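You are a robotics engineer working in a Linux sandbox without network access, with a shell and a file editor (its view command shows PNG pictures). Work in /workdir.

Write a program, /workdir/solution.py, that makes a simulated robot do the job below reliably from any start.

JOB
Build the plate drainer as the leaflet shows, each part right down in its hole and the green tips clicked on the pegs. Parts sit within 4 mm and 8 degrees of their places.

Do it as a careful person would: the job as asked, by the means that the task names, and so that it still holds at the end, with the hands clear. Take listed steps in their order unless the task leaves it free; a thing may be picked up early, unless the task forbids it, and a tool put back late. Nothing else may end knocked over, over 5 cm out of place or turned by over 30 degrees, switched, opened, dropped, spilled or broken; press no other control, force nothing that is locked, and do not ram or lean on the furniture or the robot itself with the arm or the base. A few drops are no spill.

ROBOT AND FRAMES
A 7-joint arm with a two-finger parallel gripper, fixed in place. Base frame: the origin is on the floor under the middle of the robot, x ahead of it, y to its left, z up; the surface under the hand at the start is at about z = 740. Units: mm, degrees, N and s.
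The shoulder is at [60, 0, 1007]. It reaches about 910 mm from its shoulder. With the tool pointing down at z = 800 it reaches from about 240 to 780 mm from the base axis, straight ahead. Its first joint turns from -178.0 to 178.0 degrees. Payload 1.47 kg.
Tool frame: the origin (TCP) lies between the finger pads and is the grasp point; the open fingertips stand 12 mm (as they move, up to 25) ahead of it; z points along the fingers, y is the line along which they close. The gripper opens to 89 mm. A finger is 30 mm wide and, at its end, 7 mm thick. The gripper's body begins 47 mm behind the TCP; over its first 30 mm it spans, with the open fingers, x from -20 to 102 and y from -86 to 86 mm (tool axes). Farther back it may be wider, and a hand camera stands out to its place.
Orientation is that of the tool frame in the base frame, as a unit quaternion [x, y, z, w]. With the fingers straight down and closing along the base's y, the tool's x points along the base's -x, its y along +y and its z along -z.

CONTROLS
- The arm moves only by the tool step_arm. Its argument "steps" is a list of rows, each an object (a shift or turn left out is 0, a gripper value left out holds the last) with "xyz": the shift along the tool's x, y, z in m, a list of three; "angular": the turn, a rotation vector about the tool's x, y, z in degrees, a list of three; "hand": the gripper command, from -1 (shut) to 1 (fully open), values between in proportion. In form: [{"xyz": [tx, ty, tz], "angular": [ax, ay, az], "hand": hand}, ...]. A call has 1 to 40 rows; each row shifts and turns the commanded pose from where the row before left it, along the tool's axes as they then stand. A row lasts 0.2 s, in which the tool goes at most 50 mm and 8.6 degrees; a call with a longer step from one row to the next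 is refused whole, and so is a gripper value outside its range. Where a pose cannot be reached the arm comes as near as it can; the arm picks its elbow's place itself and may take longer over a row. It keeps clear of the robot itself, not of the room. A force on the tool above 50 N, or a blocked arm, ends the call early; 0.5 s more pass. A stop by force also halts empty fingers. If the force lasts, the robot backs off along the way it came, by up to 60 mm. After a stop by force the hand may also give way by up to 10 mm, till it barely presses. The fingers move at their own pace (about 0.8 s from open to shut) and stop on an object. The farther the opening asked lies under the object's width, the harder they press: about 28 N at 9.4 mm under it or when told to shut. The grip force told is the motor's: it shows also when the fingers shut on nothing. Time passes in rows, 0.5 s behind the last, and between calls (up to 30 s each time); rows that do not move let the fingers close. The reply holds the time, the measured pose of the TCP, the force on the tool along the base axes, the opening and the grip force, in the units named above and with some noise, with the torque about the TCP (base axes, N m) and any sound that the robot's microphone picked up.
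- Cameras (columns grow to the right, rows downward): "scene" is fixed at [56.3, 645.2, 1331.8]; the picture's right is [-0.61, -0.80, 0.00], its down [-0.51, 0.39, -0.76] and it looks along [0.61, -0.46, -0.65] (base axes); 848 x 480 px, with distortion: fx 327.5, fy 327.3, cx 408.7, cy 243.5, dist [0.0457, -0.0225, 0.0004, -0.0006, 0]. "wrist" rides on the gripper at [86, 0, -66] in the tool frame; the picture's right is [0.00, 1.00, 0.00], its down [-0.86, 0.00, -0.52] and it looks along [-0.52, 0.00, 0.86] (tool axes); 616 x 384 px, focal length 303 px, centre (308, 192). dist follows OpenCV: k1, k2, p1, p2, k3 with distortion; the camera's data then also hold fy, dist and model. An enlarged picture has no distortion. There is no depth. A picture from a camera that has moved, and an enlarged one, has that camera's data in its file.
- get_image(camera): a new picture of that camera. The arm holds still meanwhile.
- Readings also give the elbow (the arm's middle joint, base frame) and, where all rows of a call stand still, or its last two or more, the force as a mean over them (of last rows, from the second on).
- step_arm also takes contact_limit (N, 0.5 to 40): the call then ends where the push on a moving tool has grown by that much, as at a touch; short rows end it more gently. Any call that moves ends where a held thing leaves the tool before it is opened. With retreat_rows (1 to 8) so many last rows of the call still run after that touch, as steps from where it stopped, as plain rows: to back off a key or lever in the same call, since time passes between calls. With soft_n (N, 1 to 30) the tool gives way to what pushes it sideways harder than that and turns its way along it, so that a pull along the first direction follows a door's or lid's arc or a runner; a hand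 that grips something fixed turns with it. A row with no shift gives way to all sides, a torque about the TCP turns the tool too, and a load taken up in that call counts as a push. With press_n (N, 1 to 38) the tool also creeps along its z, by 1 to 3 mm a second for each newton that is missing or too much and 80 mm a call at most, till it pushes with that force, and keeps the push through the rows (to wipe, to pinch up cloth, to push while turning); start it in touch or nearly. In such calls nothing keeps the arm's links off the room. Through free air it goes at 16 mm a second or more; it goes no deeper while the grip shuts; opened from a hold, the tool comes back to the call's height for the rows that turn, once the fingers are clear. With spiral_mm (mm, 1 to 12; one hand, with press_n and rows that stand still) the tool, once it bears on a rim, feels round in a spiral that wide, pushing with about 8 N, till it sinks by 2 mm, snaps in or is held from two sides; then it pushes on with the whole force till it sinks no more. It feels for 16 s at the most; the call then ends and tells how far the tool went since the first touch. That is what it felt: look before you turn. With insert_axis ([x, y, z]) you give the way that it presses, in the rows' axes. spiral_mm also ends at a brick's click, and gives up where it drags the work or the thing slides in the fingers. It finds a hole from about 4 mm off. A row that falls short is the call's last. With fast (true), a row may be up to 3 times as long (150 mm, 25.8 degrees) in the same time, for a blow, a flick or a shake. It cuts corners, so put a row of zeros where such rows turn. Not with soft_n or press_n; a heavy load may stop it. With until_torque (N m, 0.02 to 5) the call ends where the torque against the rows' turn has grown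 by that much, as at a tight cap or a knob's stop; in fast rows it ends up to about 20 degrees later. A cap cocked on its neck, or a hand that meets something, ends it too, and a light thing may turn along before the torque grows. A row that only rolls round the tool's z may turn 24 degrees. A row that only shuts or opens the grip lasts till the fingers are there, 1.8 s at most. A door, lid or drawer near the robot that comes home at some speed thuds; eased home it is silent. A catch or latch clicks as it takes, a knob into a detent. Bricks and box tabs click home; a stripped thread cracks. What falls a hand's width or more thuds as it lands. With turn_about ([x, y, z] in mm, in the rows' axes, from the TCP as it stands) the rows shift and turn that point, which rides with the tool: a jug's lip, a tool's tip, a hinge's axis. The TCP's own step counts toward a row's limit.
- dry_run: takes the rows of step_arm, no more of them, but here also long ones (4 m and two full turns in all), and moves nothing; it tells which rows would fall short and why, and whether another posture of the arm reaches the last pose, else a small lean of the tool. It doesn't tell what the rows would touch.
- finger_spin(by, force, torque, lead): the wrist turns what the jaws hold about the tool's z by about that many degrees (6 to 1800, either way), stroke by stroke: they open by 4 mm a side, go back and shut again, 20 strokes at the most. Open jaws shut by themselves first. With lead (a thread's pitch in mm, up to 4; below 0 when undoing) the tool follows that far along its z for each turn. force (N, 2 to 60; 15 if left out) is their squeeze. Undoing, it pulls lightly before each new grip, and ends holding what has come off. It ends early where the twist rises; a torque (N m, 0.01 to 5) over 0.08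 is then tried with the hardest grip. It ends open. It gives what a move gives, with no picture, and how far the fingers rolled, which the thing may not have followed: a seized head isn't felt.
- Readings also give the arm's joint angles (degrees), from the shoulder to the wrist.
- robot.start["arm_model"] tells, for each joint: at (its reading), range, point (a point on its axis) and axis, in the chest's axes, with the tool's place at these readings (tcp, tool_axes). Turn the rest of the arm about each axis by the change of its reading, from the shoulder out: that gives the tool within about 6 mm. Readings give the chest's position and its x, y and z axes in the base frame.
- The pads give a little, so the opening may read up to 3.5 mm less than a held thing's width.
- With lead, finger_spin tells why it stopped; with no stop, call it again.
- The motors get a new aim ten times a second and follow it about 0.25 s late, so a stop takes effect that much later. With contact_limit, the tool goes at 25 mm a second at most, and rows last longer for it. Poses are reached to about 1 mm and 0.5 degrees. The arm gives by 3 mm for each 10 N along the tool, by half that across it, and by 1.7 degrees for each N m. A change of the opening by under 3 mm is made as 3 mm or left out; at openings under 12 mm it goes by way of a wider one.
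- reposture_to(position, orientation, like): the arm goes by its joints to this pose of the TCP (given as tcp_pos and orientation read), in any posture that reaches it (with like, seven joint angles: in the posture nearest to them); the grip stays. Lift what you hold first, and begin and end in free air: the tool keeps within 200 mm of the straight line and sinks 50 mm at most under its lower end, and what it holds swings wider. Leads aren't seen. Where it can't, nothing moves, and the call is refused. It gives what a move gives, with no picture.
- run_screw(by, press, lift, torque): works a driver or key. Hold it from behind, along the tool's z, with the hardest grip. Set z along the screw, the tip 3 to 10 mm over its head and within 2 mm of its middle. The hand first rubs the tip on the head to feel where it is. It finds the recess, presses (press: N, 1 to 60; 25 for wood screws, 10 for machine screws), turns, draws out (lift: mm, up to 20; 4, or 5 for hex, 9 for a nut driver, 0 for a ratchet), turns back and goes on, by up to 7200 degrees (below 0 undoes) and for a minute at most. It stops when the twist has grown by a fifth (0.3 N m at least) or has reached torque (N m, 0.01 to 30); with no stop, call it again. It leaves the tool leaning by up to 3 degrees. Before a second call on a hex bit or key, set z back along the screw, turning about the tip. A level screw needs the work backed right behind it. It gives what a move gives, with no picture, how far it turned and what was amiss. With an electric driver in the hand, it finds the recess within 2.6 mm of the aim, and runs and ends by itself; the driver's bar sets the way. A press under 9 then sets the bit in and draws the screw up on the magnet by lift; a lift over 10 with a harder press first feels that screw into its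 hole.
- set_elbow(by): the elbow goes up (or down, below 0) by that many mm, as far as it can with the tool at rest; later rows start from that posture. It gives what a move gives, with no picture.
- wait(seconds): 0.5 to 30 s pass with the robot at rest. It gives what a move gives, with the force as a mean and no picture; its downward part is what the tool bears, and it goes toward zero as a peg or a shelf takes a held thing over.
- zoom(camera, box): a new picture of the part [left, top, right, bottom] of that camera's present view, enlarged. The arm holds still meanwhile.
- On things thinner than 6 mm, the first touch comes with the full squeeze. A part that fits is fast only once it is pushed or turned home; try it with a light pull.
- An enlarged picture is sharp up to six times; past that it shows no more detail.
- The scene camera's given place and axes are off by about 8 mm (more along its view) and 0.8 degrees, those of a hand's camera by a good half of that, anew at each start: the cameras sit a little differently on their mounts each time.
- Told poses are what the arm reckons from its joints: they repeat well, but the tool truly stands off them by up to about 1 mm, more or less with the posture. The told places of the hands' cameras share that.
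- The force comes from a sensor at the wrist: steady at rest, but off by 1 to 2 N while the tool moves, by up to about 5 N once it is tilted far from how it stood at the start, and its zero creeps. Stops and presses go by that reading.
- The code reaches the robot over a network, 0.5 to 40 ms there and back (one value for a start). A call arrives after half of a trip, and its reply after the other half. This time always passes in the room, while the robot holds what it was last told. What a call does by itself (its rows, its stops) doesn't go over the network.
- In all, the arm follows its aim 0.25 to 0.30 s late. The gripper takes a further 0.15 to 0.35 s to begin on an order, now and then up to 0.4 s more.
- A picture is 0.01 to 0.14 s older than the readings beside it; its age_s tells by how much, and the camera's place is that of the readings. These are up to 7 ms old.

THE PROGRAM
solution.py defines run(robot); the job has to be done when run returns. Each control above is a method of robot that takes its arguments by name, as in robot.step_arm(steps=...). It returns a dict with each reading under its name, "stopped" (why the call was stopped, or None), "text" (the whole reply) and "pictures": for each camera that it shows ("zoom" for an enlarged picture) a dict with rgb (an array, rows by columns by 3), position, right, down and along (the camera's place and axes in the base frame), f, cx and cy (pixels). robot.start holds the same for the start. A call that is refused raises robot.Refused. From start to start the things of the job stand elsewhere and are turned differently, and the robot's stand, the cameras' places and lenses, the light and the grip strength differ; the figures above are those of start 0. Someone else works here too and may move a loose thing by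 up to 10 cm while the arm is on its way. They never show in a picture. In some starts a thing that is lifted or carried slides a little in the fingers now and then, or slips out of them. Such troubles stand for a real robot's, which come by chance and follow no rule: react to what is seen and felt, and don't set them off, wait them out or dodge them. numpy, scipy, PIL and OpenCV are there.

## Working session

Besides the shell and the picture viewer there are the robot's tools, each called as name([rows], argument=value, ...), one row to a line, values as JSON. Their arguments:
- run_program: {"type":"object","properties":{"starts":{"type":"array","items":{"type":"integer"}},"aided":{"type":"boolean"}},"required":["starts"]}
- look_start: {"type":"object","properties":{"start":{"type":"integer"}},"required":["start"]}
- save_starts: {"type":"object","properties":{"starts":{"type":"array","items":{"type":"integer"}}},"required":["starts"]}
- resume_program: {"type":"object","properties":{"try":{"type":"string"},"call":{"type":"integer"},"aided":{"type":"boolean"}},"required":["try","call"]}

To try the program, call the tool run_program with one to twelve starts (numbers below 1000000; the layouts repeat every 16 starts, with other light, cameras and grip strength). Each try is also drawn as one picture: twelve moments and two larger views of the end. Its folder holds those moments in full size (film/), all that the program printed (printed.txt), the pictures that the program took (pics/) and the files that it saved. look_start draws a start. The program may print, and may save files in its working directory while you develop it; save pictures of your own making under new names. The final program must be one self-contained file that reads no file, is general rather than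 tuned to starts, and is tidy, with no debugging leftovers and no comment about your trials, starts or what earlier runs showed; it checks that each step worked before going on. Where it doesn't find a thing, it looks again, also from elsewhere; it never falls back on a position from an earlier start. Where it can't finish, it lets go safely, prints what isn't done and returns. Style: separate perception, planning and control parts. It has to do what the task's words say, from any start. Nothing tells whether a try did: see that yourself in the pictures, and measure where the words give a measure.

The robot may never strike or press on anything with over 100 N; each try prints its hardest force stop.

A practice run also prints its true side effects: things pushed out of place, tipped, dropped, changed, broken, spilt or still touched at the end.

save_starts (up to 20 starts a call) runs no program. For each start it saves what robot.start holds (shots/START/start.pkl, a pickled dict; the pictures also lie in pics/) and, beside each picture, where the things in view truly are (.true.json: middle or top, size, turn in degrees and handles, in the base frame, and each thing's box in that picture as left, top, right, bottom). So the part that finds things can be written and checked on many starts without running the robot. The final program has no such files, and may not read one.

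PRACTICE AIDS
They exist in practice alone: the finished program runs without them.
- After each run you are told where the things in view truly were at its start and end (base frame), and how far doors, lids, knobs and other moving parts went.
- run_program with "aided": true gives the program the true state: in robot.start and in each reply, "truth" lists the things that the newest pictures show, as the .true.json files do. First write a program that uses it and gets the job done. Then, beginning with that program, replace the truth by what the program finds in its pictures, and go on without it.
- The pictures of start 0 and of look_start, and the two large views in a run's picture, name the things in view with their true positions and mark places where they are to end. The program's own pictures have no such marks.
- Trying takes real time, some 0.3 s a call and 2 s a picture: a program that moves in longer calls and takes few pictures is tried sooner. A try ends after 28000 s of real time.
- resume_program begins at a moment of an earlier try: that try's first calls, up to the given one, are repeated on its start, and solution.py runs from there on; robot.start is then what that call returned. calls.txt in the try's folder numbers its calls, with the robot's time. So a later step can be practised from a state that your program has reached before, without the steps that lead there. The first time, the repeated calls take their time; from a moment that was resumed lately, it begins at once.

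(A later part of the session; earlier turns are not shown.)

```bash
cd /workdir; cat src/40_planning.py
```

```text
# =============================================================================
# Planning
# =============================================================================

STAND_OFF = 70.0
LOOK_GAP = 24.0  # how high a part is held over its seat, for the camera to see both
EASY, AWKWARD, LAST_RESORT = 3.0, 7.0, 35.0


class Kinematics:
    """The arm's joints, to tell beforehand which poses it reaches at ease."""

    def __init__(self, start):
        model, chest = start["arm_model"], pose_from(start["chest axes"], start["chest position"])
        self.zero, self.limits = np.array(model["at"]), np.array(model["range"])
        self.points = place(chest, model["point"])
        self.axes = unit(np.array(model["axis"]) @ chest[:3, :3].T)
        self.home = chest @ pose_from(model["tool_axes"], model["tcp"])
        self.shoulder = self.points[0]

    def forward(self, joints):
        """The tool's poses, and the joints' axes and points."""
        moved, axes, points = np.tile(np.eye(4), (len(joints), 1, 1)), [], []
        for axis, point, angles in zip(self.axes, self.points, (joints - self.zero).T):
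            axes.append(moved[:, :3, :3] @ axis)
            points.append(place(moved, point))
            moved = moved @ shift(point) @ turn(axis, angles) @ shift(-point)
        return moved @ self.home, np.stack(axes, 1), np.stack(points, 1)

    def bearing(self, tools):
        return heading(origin(tools) - self.shoulder)

    def twist(self, tools):
        """How far the hand is turned from having its camera outward."""
        return wrap(yaw_and_lean(tools)[0] - self.bearing(tools))

    def solve(self, tools):
        """Joint angles with the elbow up, the strain of each posture (inf: out of reach), and
        balls round the forearm."""
        joints = np.tile([0.0, 10, 0, 100, 0, 80, 0], (len(tools), 1))
        joints[:, 0], joints[:, 6] = self.bearing(tools), -self.twist(tools)
        for step in range(30):
            poses, axes, points = self.forward(joints)
            miss = np.hstack([(origin(tools) - origin(poses)) / 5, turn_of(tools @ inverse(poses))])
            slopes = np.concatenate([np.radians(np.cross(axes, origin(poses)[:, None] - points)) / 5, axes], 2)
            elbow_up = np.eye(7)[2] * (0.01 if step < 20 else 0.0)
            matrix = slopes @ np.swapaxes(slopes, 1, 2) + np.diag(elbow_up + (0.02 if step < 8 else 0.002))
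            change = np.linalg.solve(matrix, slopes @ miss[..., None] - (elbow_up * joints)[..., None])[..., 0]
            joints += change / np.maximum(1, abs(change).max(1, keepdims=True) / 25)
            joints = np.clip(joints, self.limits[:, 0] + 4, self.limits[:, 1] - 4)
            joints[:, 3] = np.clip(joints[:, 3], 34, 168)
        strain = (np.maximum(0, 55 - joints[:, 3]) / 10 + np.maximum(0, joints[:, 3] - 150) / 10
                  + np.maximum(0, abs(joints[:, 6]) - 110) / 25 + np.maximum(0, abs(joints[:, 4]) - 60) / 40
                  + np.maximum(0, 25 - joints[:, 5]) / 25 + abs(joints[:, 2]) / 40)
        strain[length(miss) > 0.3] = np.inf
        forearm = np.stack([points[:, 4] + (points[:, 3] - points[:, 4]) * share for share in (0, 0.2, 0.4)], 1)
        return joints, strain, forearm


def yaw_and_lean(tools):
    """A tool's orientation as a heading with the fingers down, then a lean (a rotation vector)."""
    lean = swing(-Z, axis_z(tools))
    return heading((turn(-lean) @ tools)[..., :3, 0]), lean


def tool_poses(positions, yaws, leans):
    return shift(positions) @ turn(leans) @ turn(Z, yaws) @ DOWN


def straight(start, goal, step=45.0, spin=None):
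    """Poses along a straight way, without the first. The hand turns by spin, else the short way."""
    (yaw, lean), (last_yaw, last_lean) = yaw_and_lean(start), yaw_and_lean(goal)
    spin = wrap(last_yaw - yaw) if spin is None else spin
    way = origin(goal) - origin(start)
    count = int(max(length(way) / step, (abs(spin) + length(last_lean - lean)) / 8.0)) + 1
    shares = np.arange(1, count + 1)[:, None] / count
    return tool_poses(origin(start) + shares * way, yaw + shares[:, 0] * spin, lean + shares * (last_lean - lean))


def looking_at(target, distances, yaws, tilts):
    """Tool poses that have the target in the middle of what the camera sees beyond the fingers."""
    tools = turn(Z, yaws) @ DOWN @ turn(Y, tilts)
    spots = np.asarray(distances, float)[..., None] * unit(np.array([0, -0.16, 1.0]))
    return shift(target - origin(tools @ CAMERA_IN_TOOL @ shift(spots))) @ tools


def box_edges(boxes, step):
    points = []
    for low, high in boxes:
        grid = lattice(*[span(a, b, step) for a, b in zip(low, high)])
        points.append(grid[(np.isclose(grid, low) | np.isclose(grid, high)).sum(1) >= 2])
    return np.vstack(points)


class Slab:
    """A box-shaped obstacle."""

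    def __init__(self, pose, low, high):
        self.pose, self.low, self.high = pose, np.array(low, float), np.array(high, float)

    def distance(self, points):
        return box_distance(place(inverse(self.pose), points), self.low, self.high)

    def top_at(self, points):
        """The height of its top over or under the points; -inf beside it."""
        local = place(inverse(self.pose), points)[..., :2]
        inside = ((local > self.low[:2]) & (local < self.high[:2])).all(-1)
        return np.where(inside, self.pose[2, 3] + self.high[2], -np.inf)

    def seam(self):
        """Balls along the edges on which it stands, where a thin shadow runs."""
        corners = lattice(*zip(self.low[:2], self.high[:2]), self.low[2:])[[0, 1, 3, 2, 0]]
        return balls_along(place(self.pose, corners), 1.5)


class BoardSlab(Slab):
    """The board, with the recess for the pot, into which a small part may fall."""

    def __init__(self, pose):
        super().__init__(pose, (*-BOARD_HALF, -BOARD_THICKNESS), (*BOARD_HALF, 0))

    def within_recess(self, points):
        """How far the points lie inside the recess's wall and over its floor."""
        local = place(inverse(self.pose), points) - (*POT_SEAT, -HOLE_DEPTH)
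        return RECESS_RADIUS - length(local[..., :2]), local[..., 2]

    def distance(self, points):
        return np.maximum(super().distance(points), np.minimum(*self.within_recess(points)))

    def top_at(self, points):
        return super().top_at(points) - HOLE_DEPTH * (self.within_recess(points)[0] > 0)


class Part:
    """One part: where it is, and the seat it has been put in. A stray has fallen or been moved."""

    def __init__(self, kind, pose, stray=False):
        self.kind, self.pose, self.seat = kind, pose, None
        self.stray, self.seen_closely = stray, False

    @property
    def upright(self):
        return axis_z(self.pose)[2] > 0.9

    @property
    def in_holder(self):
        return self.kind in HELD_UPRIGHT and self.upright

    @property
    def middle(self):
        return place(self.pose, self.kind.middle)

    def balls(self):
        return np.column_stack([place(self.pose, self.kind.balls[:, :3]), self.kind.balls[:, 3]])


def balls_of(parts):
    return np.vstack([np.zeros((0, 4))] + [part.balls() for part in parts])


class Room:
    """What is known of the table and the things on it."""

    def __init__(self, kinematics, level):
        self.kinematics = kinematics
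        self.board = None
        self.table_level = level
        self.supports, self.fixtures, self.parts = [], [], []
        self.column = Slab(shift(kinematics.shoulder), (-85, -85, -400), (85, 85, 90))

    def slabs(self):
        table = Slab(np.eye(4), (-3000, -3000, 0), (3000, 3000, self.table_level))
        return [table, self.column] + self.supports + self.fixtures

    def level_at(self, points):
        """The height of what a thing at these places would rest on."""
        return np.max([slab.top_at(points) for slab in self.supports], axis=0, initial=self.table_level)

    def settled(self, kind, pose):
        """The pose raised out of its support, into which a fit may reach a little."""
        balls = Part(kind, pose).balls()
        depths = self.level_at(balls[:, :3]) - balls[:, 2] + balls[:, 3]
        return shift(depths[depths < 7].max(initial=0) * Z) @ pose

    def laid_flat(self, kind, pose):
        """A hoop's pose made flat on its support, if it is nearly so; else None."""
        centres, middle = place(pose, kind.balls[:, :3]), place(pose, kind.middle)
        levels, normal = self.level_at(centres), pose[:3, 1] * np.sign(pose[2, 1])
        level = levels.max()
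        if (levels > level - 1).mean() < 0.65 or abs(centres[:, 2] - level - WIRE / 2).max() > 8:
            return None
        return shift((*middle[:2], level + WIRE / 2)) @ turn(swing(normal, Z)) @ shift(-middle) @ pose

    def spots(self, centre, radius, step):
        """Places round the centre at which a thing may rest; near a step, on both levels."""
        offsets = lattice(span(-radius, radius, step), span(-radius, radius, step), [0])
        spots = centre + offsets[length(offsets) <= radius]
        levels = self.level_at(spots + circle(step + 4, 0, 6)[:, None])
        low, high = (np.column_stack([spots[:, :2], level]) for level in (levels.min(0), levels.max(0)))
        return np.vstack([low, high[high[:, 2] > low[:, 2]]])

    def perches(self):
        """Poses of a tip that hangs cocked on the top of a seated peg."""
        tops = [part.pose @ shift((PEG.height - 4) * Z) for part in self.parts if part.seat and part.kind is PEG]
        near, leans = (-4, 0, 4), span(-45, 45, 15)
        return np.reshape([variants(top, top, near, near, near, leans, leans) for top in tops], (-1, 4, 4))

    def roominess(self, spots, but):
        """How far round each spot the ground is level and bare. The table ends soon behind the mat's near side."""
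        balls = self.balls(but)
        gaps = [(length(spots[:, None, :2] - balls[:, :2]) - balls[:, 3]).min(1, initial=np.inf)]
        gaps += [slab.distance(spots + 10 * Z) for slab in self.fixtures]
        gaps += [abs(box_distance(place(inverse(slab.pose), spots)[:, :2], slab.low[:2], slab.high[:2]))
                 for slab in self.supports]
        return np.min(gaps + [place(inverse(self.supports[0].pose), spots)[:, 0] + MAT_HALF[0]], axis=0)

    def move_board(self, pose):
        """The board has been pushed, and with it all that is seated."""
        for part in self.parts:
            if part.seat:
                part.pose = pose @ inverse(self.board) @ part.pose
        self.board = self.supports[1].pose = pose

    def is_taken(self, kind, pose):
        """Whether a part at this pose would lie in a known one that it could be mistaken for."""
        balls = Part(kind, pose).balls()
        others = balls_of(part for part in self.parts if kind.colour in (None, part.kind.colour))
        gaps = length(balls[:, None, :3] - others[:, :3]) - balls[:, 3:] - others[:, 3]
        return (gaps < -4).any() or (gaps < 3).any(1).mean() > 0.5

    def balls(self, but=None):
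        return balls_of(part for part in self.parts if part is not but)

    def hand_clearance(self, tools, opening, but=None):
        """The least gap between the hand and everything else. All but the pads count 3 mm larger."""
        boxes = np.concatenate([finger_boxes(opening), BODY_BOXES])
        boxes[2:] += np.array([[-3.0], [3.0]])
        points = place(tools, np.vstack([box_edges(boxes[:2], 8.0), box_edges(boxes[2:], 40.0)]))
        gaps = np.min([slab.distance(points).min(-1) for slab in self.slabs()], axis=0)
        balls = self.balls(but)
        balls = balls[length(balls[:, None, :3] - origin(tools)).min(1) < 220]
        if len(balls):
            local = place(inverse(tools), balls[:, :3])
            for low, high in boxes:
                gaps = np.minimum(gaps, (box_distance(local, low, high) - balls[:, 3]).min(-1))
        return gaps

    def ball_clearance(self, centres, radii, but=None):
        """The least gap between each set of balls and everything else."""
        gaps = np.min([(slab.distance(centres) - radii).min(-1) for slab in self.slabs()], axis=0)
        balls = self.balls(but)
        for index, some in enumerate(centres):
            near = balls[length(balls[:, :3] - some.mean(0)) < 150]
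            if len(near):
                gaps[index] = min(gaps[index], ((length(near[:, None, :3] - some) - radii).T - near[:, 3]).min())
        return gaps

    def clearance(self, tools, opening, held, in_tool):
        """The least gap between the hand, with the part that it may hold, and everything else."""
        gaps = self.hand_clearance(tools, opening, held)
        if held:
            centres = place(tools @ in_tool, held.kind.balls[:, :3])
            gaps = np.minimum(gaps, self.ball_clearance(centres, held.kind.balls[:, 3], held))
        return gaps

    def hides(self, point, tools, but):
        """For each tool pose, whether something stands between the camera and the point."""
        sights = point + span(0.1, 0.9, 0.05)[:, None] * (origin(tools @ CAMERA_IN_TOOL) - point)[:, None]
        return self.ball_clearance(sights, 5.0, but) < 0

    def arm_strain(self, tools, but=None):
        """The cost of holding the tool there: inf if it is out of reach or the forearm hits something."""
        _, strain, forearm = self.kinematics.solve(tools)
        strain[self.ball_clearance(forearm, 55.0, but) < 5] = np.inf
        return strain

    def costs(self, ways, opening, but=None, least=0.8):
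        """The cost of each way, given as a few tool poses that must all be free and in reach."""
        costs = np.where((axis_z(ways[:, 0])[:, 2] < 0.1) & (abs(self.kinematics.twist(ways[:, 0])) < 165),
                         0.0, np.inf)
        for stage in range(ways.shape[1]):
            open_ = np.isfinite(costs)
            if open_.any():
                gaps = self.hand_clearance(shift(1.5 * Z) @ ways[open_, stage], opening, but)
                costs[open_] += np.where(gaps < least, np.inf, np.maximum(0, 8 - gaps) / 8)
        open_ = np.isfinite(costs)
        if open_.any():
            strain = self.arm_strain(ways[open_].reshape(-1, 4, 4), but)
            costs[open_] += strain.reshape(-1, ways.shape[1]).max(1)
        return costs

    def way_out(self, tool, opening, held, in_tool):
        """The shift that draws a part out of its holder, or from among what it lies in, so that it can be lifted."""
        if held.in_holder:
            return 30 * axis_z(held.pose)

        def freedom(way):
            path = np.vstack([span(0.1, 1, 0.07)[:, None] * way, way + np.outer(span(6, 90, 6), Z)])
            return min(0.5, self.clearance(shift(path) @ tool, opening, held, in_tool).min()) - length(way[:2]) / 100

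        if freedom(30 * Z) > 0:
            return 30 * Z
        directions = np.vstack([circle(1, 1.5, 8), circle(1, 0.4, 12), np.outer((1, -1), axis_z(held.pose))])
        return max([30 * Z] + [reach * way for way in unit(directions) for reach in (25, 50, 90) if way[2] > -0.1],
                   key=freedom)

    def route(self, start, twist, goal, opening, held=None, in_tool=None):
        """The lowest free way from start to goal, as legs of tool poses; or None."""
        kinematics = self.kinematics
        spin = kinematics.twist(goal) - twist + wrap(kinematics.bearing(goal) - kinematics.bearing(start))

        def raised(pose, level, inward):
            toward = (kinematics.shoulder - origin(pose)) * (1, 1, 0)
            return shift(Z * max(0, level - pose[2, 3]) + unit(toward) * inward * (length(toward) > 550)) @ pose

        at_ends = self.clearance(np.stack([start, goal]), opening, held, in_tool)
        levels = min(start[2, 3], goal[2, 3]) + np.arange(0, 330, 30)
        # Away from the two ends the gap has to widen: briskly, if there is such a way.
        for widening, level, inward in lattice((0.2, 0.02), levels, (0, 90)):
            first, last = raised(start, level, inward), raised(goal, level, inward)
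            poses = np.concatenate([straight(start, first, 12.0), straight(first, last, 20.0, spin),
                                    straight(last, goal, 12.0)])
            ways = length(origin(poses) - origin(np.stack([start, goal]))[:, None])
            slack = 0.5 if widening > 0.1 else np.maximum(0.5, at_ends - 2)
            needed = np.minimum(12, ((at_ends - slack)[:, None] + widening * ways).min(0))
            ahead = (ways[0] > 70) & (abs(kinematics.twist(poses)) < 165)
            if ((self.clearance(poses, opening, held, in_tool) >= needed).all()
                    and np.isfinite(self.arm_strain(np.r_[poses[ahead][::2], [goal]], held)).all()):
                legs = [straight(start, first), straight(first, last, spin=spin), straight(last, goal)]
                return [leg for leg, (a, b) in zip(legs, ((start, first), (first, last), (last, goal)))
                        if not np.allclose(a, b)]
        return None

    def viewpoint(self, tool, target, distance, opening, earlier=(), axis=None):
        """A tool pose from which the camera sees the target: near the present one, but from
        another direction than the earlier ones, and along the axis if there is one."""
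        yaws, tilts, ranges = lattice(np.arange(0, 360, 20), (-30, -15, 0, 15, 30), (distance, distance + 70)).T
        tools = looking_at(target, ranges, yaws, tilts)
        sights = target - origin(tools @ CAMERA_IN_TOOL)
        costs = (self.costs(tools[:, None], opening, least=25.0) + (ranges - distance) / 70
                 + abs(self.kinematics.twist(tools) - self.kinematics.twist(tool)) / 120 + abs(tilts - 5) / 60)
        for eye in earlier:
            costs += np.maximum(0, 35 - angle_between(sights, target - eye)) / 6
        if axis is not None:
            costs += 15 * np.maximum(0, 0.7 - abs(unit(sights) @ axis))
        return tools[costs.argmin()] if np.isfinite(costs.min()) else None


class Plan:
    """How a part is picked up; with a stopover, it is put down there to be taken anew."""

    def __init__(self, cost=np.inf, grasp=None, tool=None):
        self.cost, self.grasp, self.tool, self.stopover = cost, grasp, tool, None


class Planner:
    """Chooses how to hold one part; it shuns the tool poses at which picking up has failed."""

    def __init__(self, room, part, failed=()):
        self.room, self.part, self.failed, self.known = room, part, failed, {}

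    def hold(self, pose, grasp, lift=40.0, least=0.8):
        """The cheapest way to have the part at that pose in this grasp, lift included."""
        key = (pose.tobytes(), grasp)
            room, kind = self.room, self.part.kind
            tools = pose @ kind.spins @ grasp.pose
            ways = np.stack([tools, tools @ shift(-35 * Z), tools @ shift(-STAND_OFF * Z), shift(lift * Z) @ tools], 1)
            costs = room.costs(ways, grasp.opening, self.part, least)
            for tool in self.failed:
                miss = inverse(tool) @ tools
                costs += 3.0 * ((length(origin(miss)) < 12) & (length(turn_of(miss)) < 25))
            for foot in place(pose, kind.feet) + (lift - LOOK_GAP) * Z:
                costs += 1.0 * room.hides(foot, ways[:, 3], self.part)
            if kind is TIP:
                costs += 3.0 * room.hides(place(pose, kind.middle), ways[:, 2], self.part)
            self.known[key] = Plan(costs.min(), grasp, tools[costs.argmin()])

    def carry(self, start, goal, lift=40.0, seating=False):
        """The cheapest grasp that suits both poses."""
        best = Plan()
        for grasp in self.part.kind.grasps:
            cost = grasp.cost + seating * grasp.poor_view
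            if cost < best.cost:
                pick = self.hold(start, grasp)
                if cost + pick.cost < best.cost:
                    cost += pick.cost + self.hold(goal, grasp, lift).cost
                    best = Plan(cost, grasp, pick.tool) if cost < best.cost else best
        return best

    def free_spots(self, roomy):
        """A few places on the mat or beyond its ends: in easy reach, and if possible so many mm clear all round."""
        room, mat = self.room, self.room.supports[0]
        spots = place(mat.pose, lattice(span(-120, 120, 12), span(-600, 600, 12), [0]))
        spots[:, 2] = room.level_at(spots)
        spots = spots[spots[:, 2] < mat.pose[2, 3] + 1]
        reach = length((spots - room.kinematics.shoulder)[:, :2])
        costs = (abs(reach - 500) / 100 + length(spots - self.part.middle) / 600
                 + np.maximum(0, roomy - room.roominess(spots, self.part)) / 10)
        for _ in range(5):
            spot = spots[costs.argmin()]
            costs[length(spots - spot) < 110] = np.inf
            yield spot

    def resting_on(self, spot, poses):
        """The poses, shifted to rest with their lowest point on the spot, as far as it has room for them."""
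        kind = self.part.kind
        for pose in poses:
            lowest = (place(pose, kind.balls[:, :3])[:, 2] - kind.balls[:, 3]).min()
            pose = shift(spot - (*place(pose, kind.middle)[:2], lowest)) @ pose
            if (self.room.roominess(place(pose, kind.balls[:, :3]), self.part) > kind.balls[:, 3] + 3).all():
                yield pose

    def asides(self, pose):
        """Poses on free spots for a part that hangs at that pose, and may topple when it is let go."""
        for spot in self.free_spots(self.part.kind.height):
            yield from self.resting_on(spot, turn(Z, (0, 60, -60, 120, -120)) @ pose)

    def plan(self, home, lift):
        part, kind = self.part, self.part.kind
        best = self.carry(part.pose, home, lift, seating=True)
        stances = [kind.standing] * (kind not in HELD_UPRIGHT) + list(turn(Z, np.arange(0, 360, 45)) @ kind.lying)
        for index, spot in enumerate(self.free_spots(kind.size + 5)):
            if best.cost < (2.5 if index else 1) * AWKWARD:
                break
            for stopover in self.resting_on(spot, stances):
                cost = self.carry(stopover, home, lift, seating=True).cost
                if cost < best.cost - AWKWARD / 2:
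                    # Fingers that reach under a thin part have to let go of it a little above the mat.
                    stopover = shift((0, 0, 0 if kind.round else 9)) @ stopover
                    first = self.carry(part.pose, stopover)
                    if cost + first.cost < best.cost:
                        best, first.stopover = first, stopover
                        best.cost += cost
        # Wherever it topples from a free spot, it will be easier to take than here.
        for stopover in self.asides(part.pose) if best.grasp is None else ():
            best = self.carry(part.pose, stopover)
            if best.grasp:
                best.stopover, best.cost = stopover, best.cost + LAST_RESORT
                break
        return best
```

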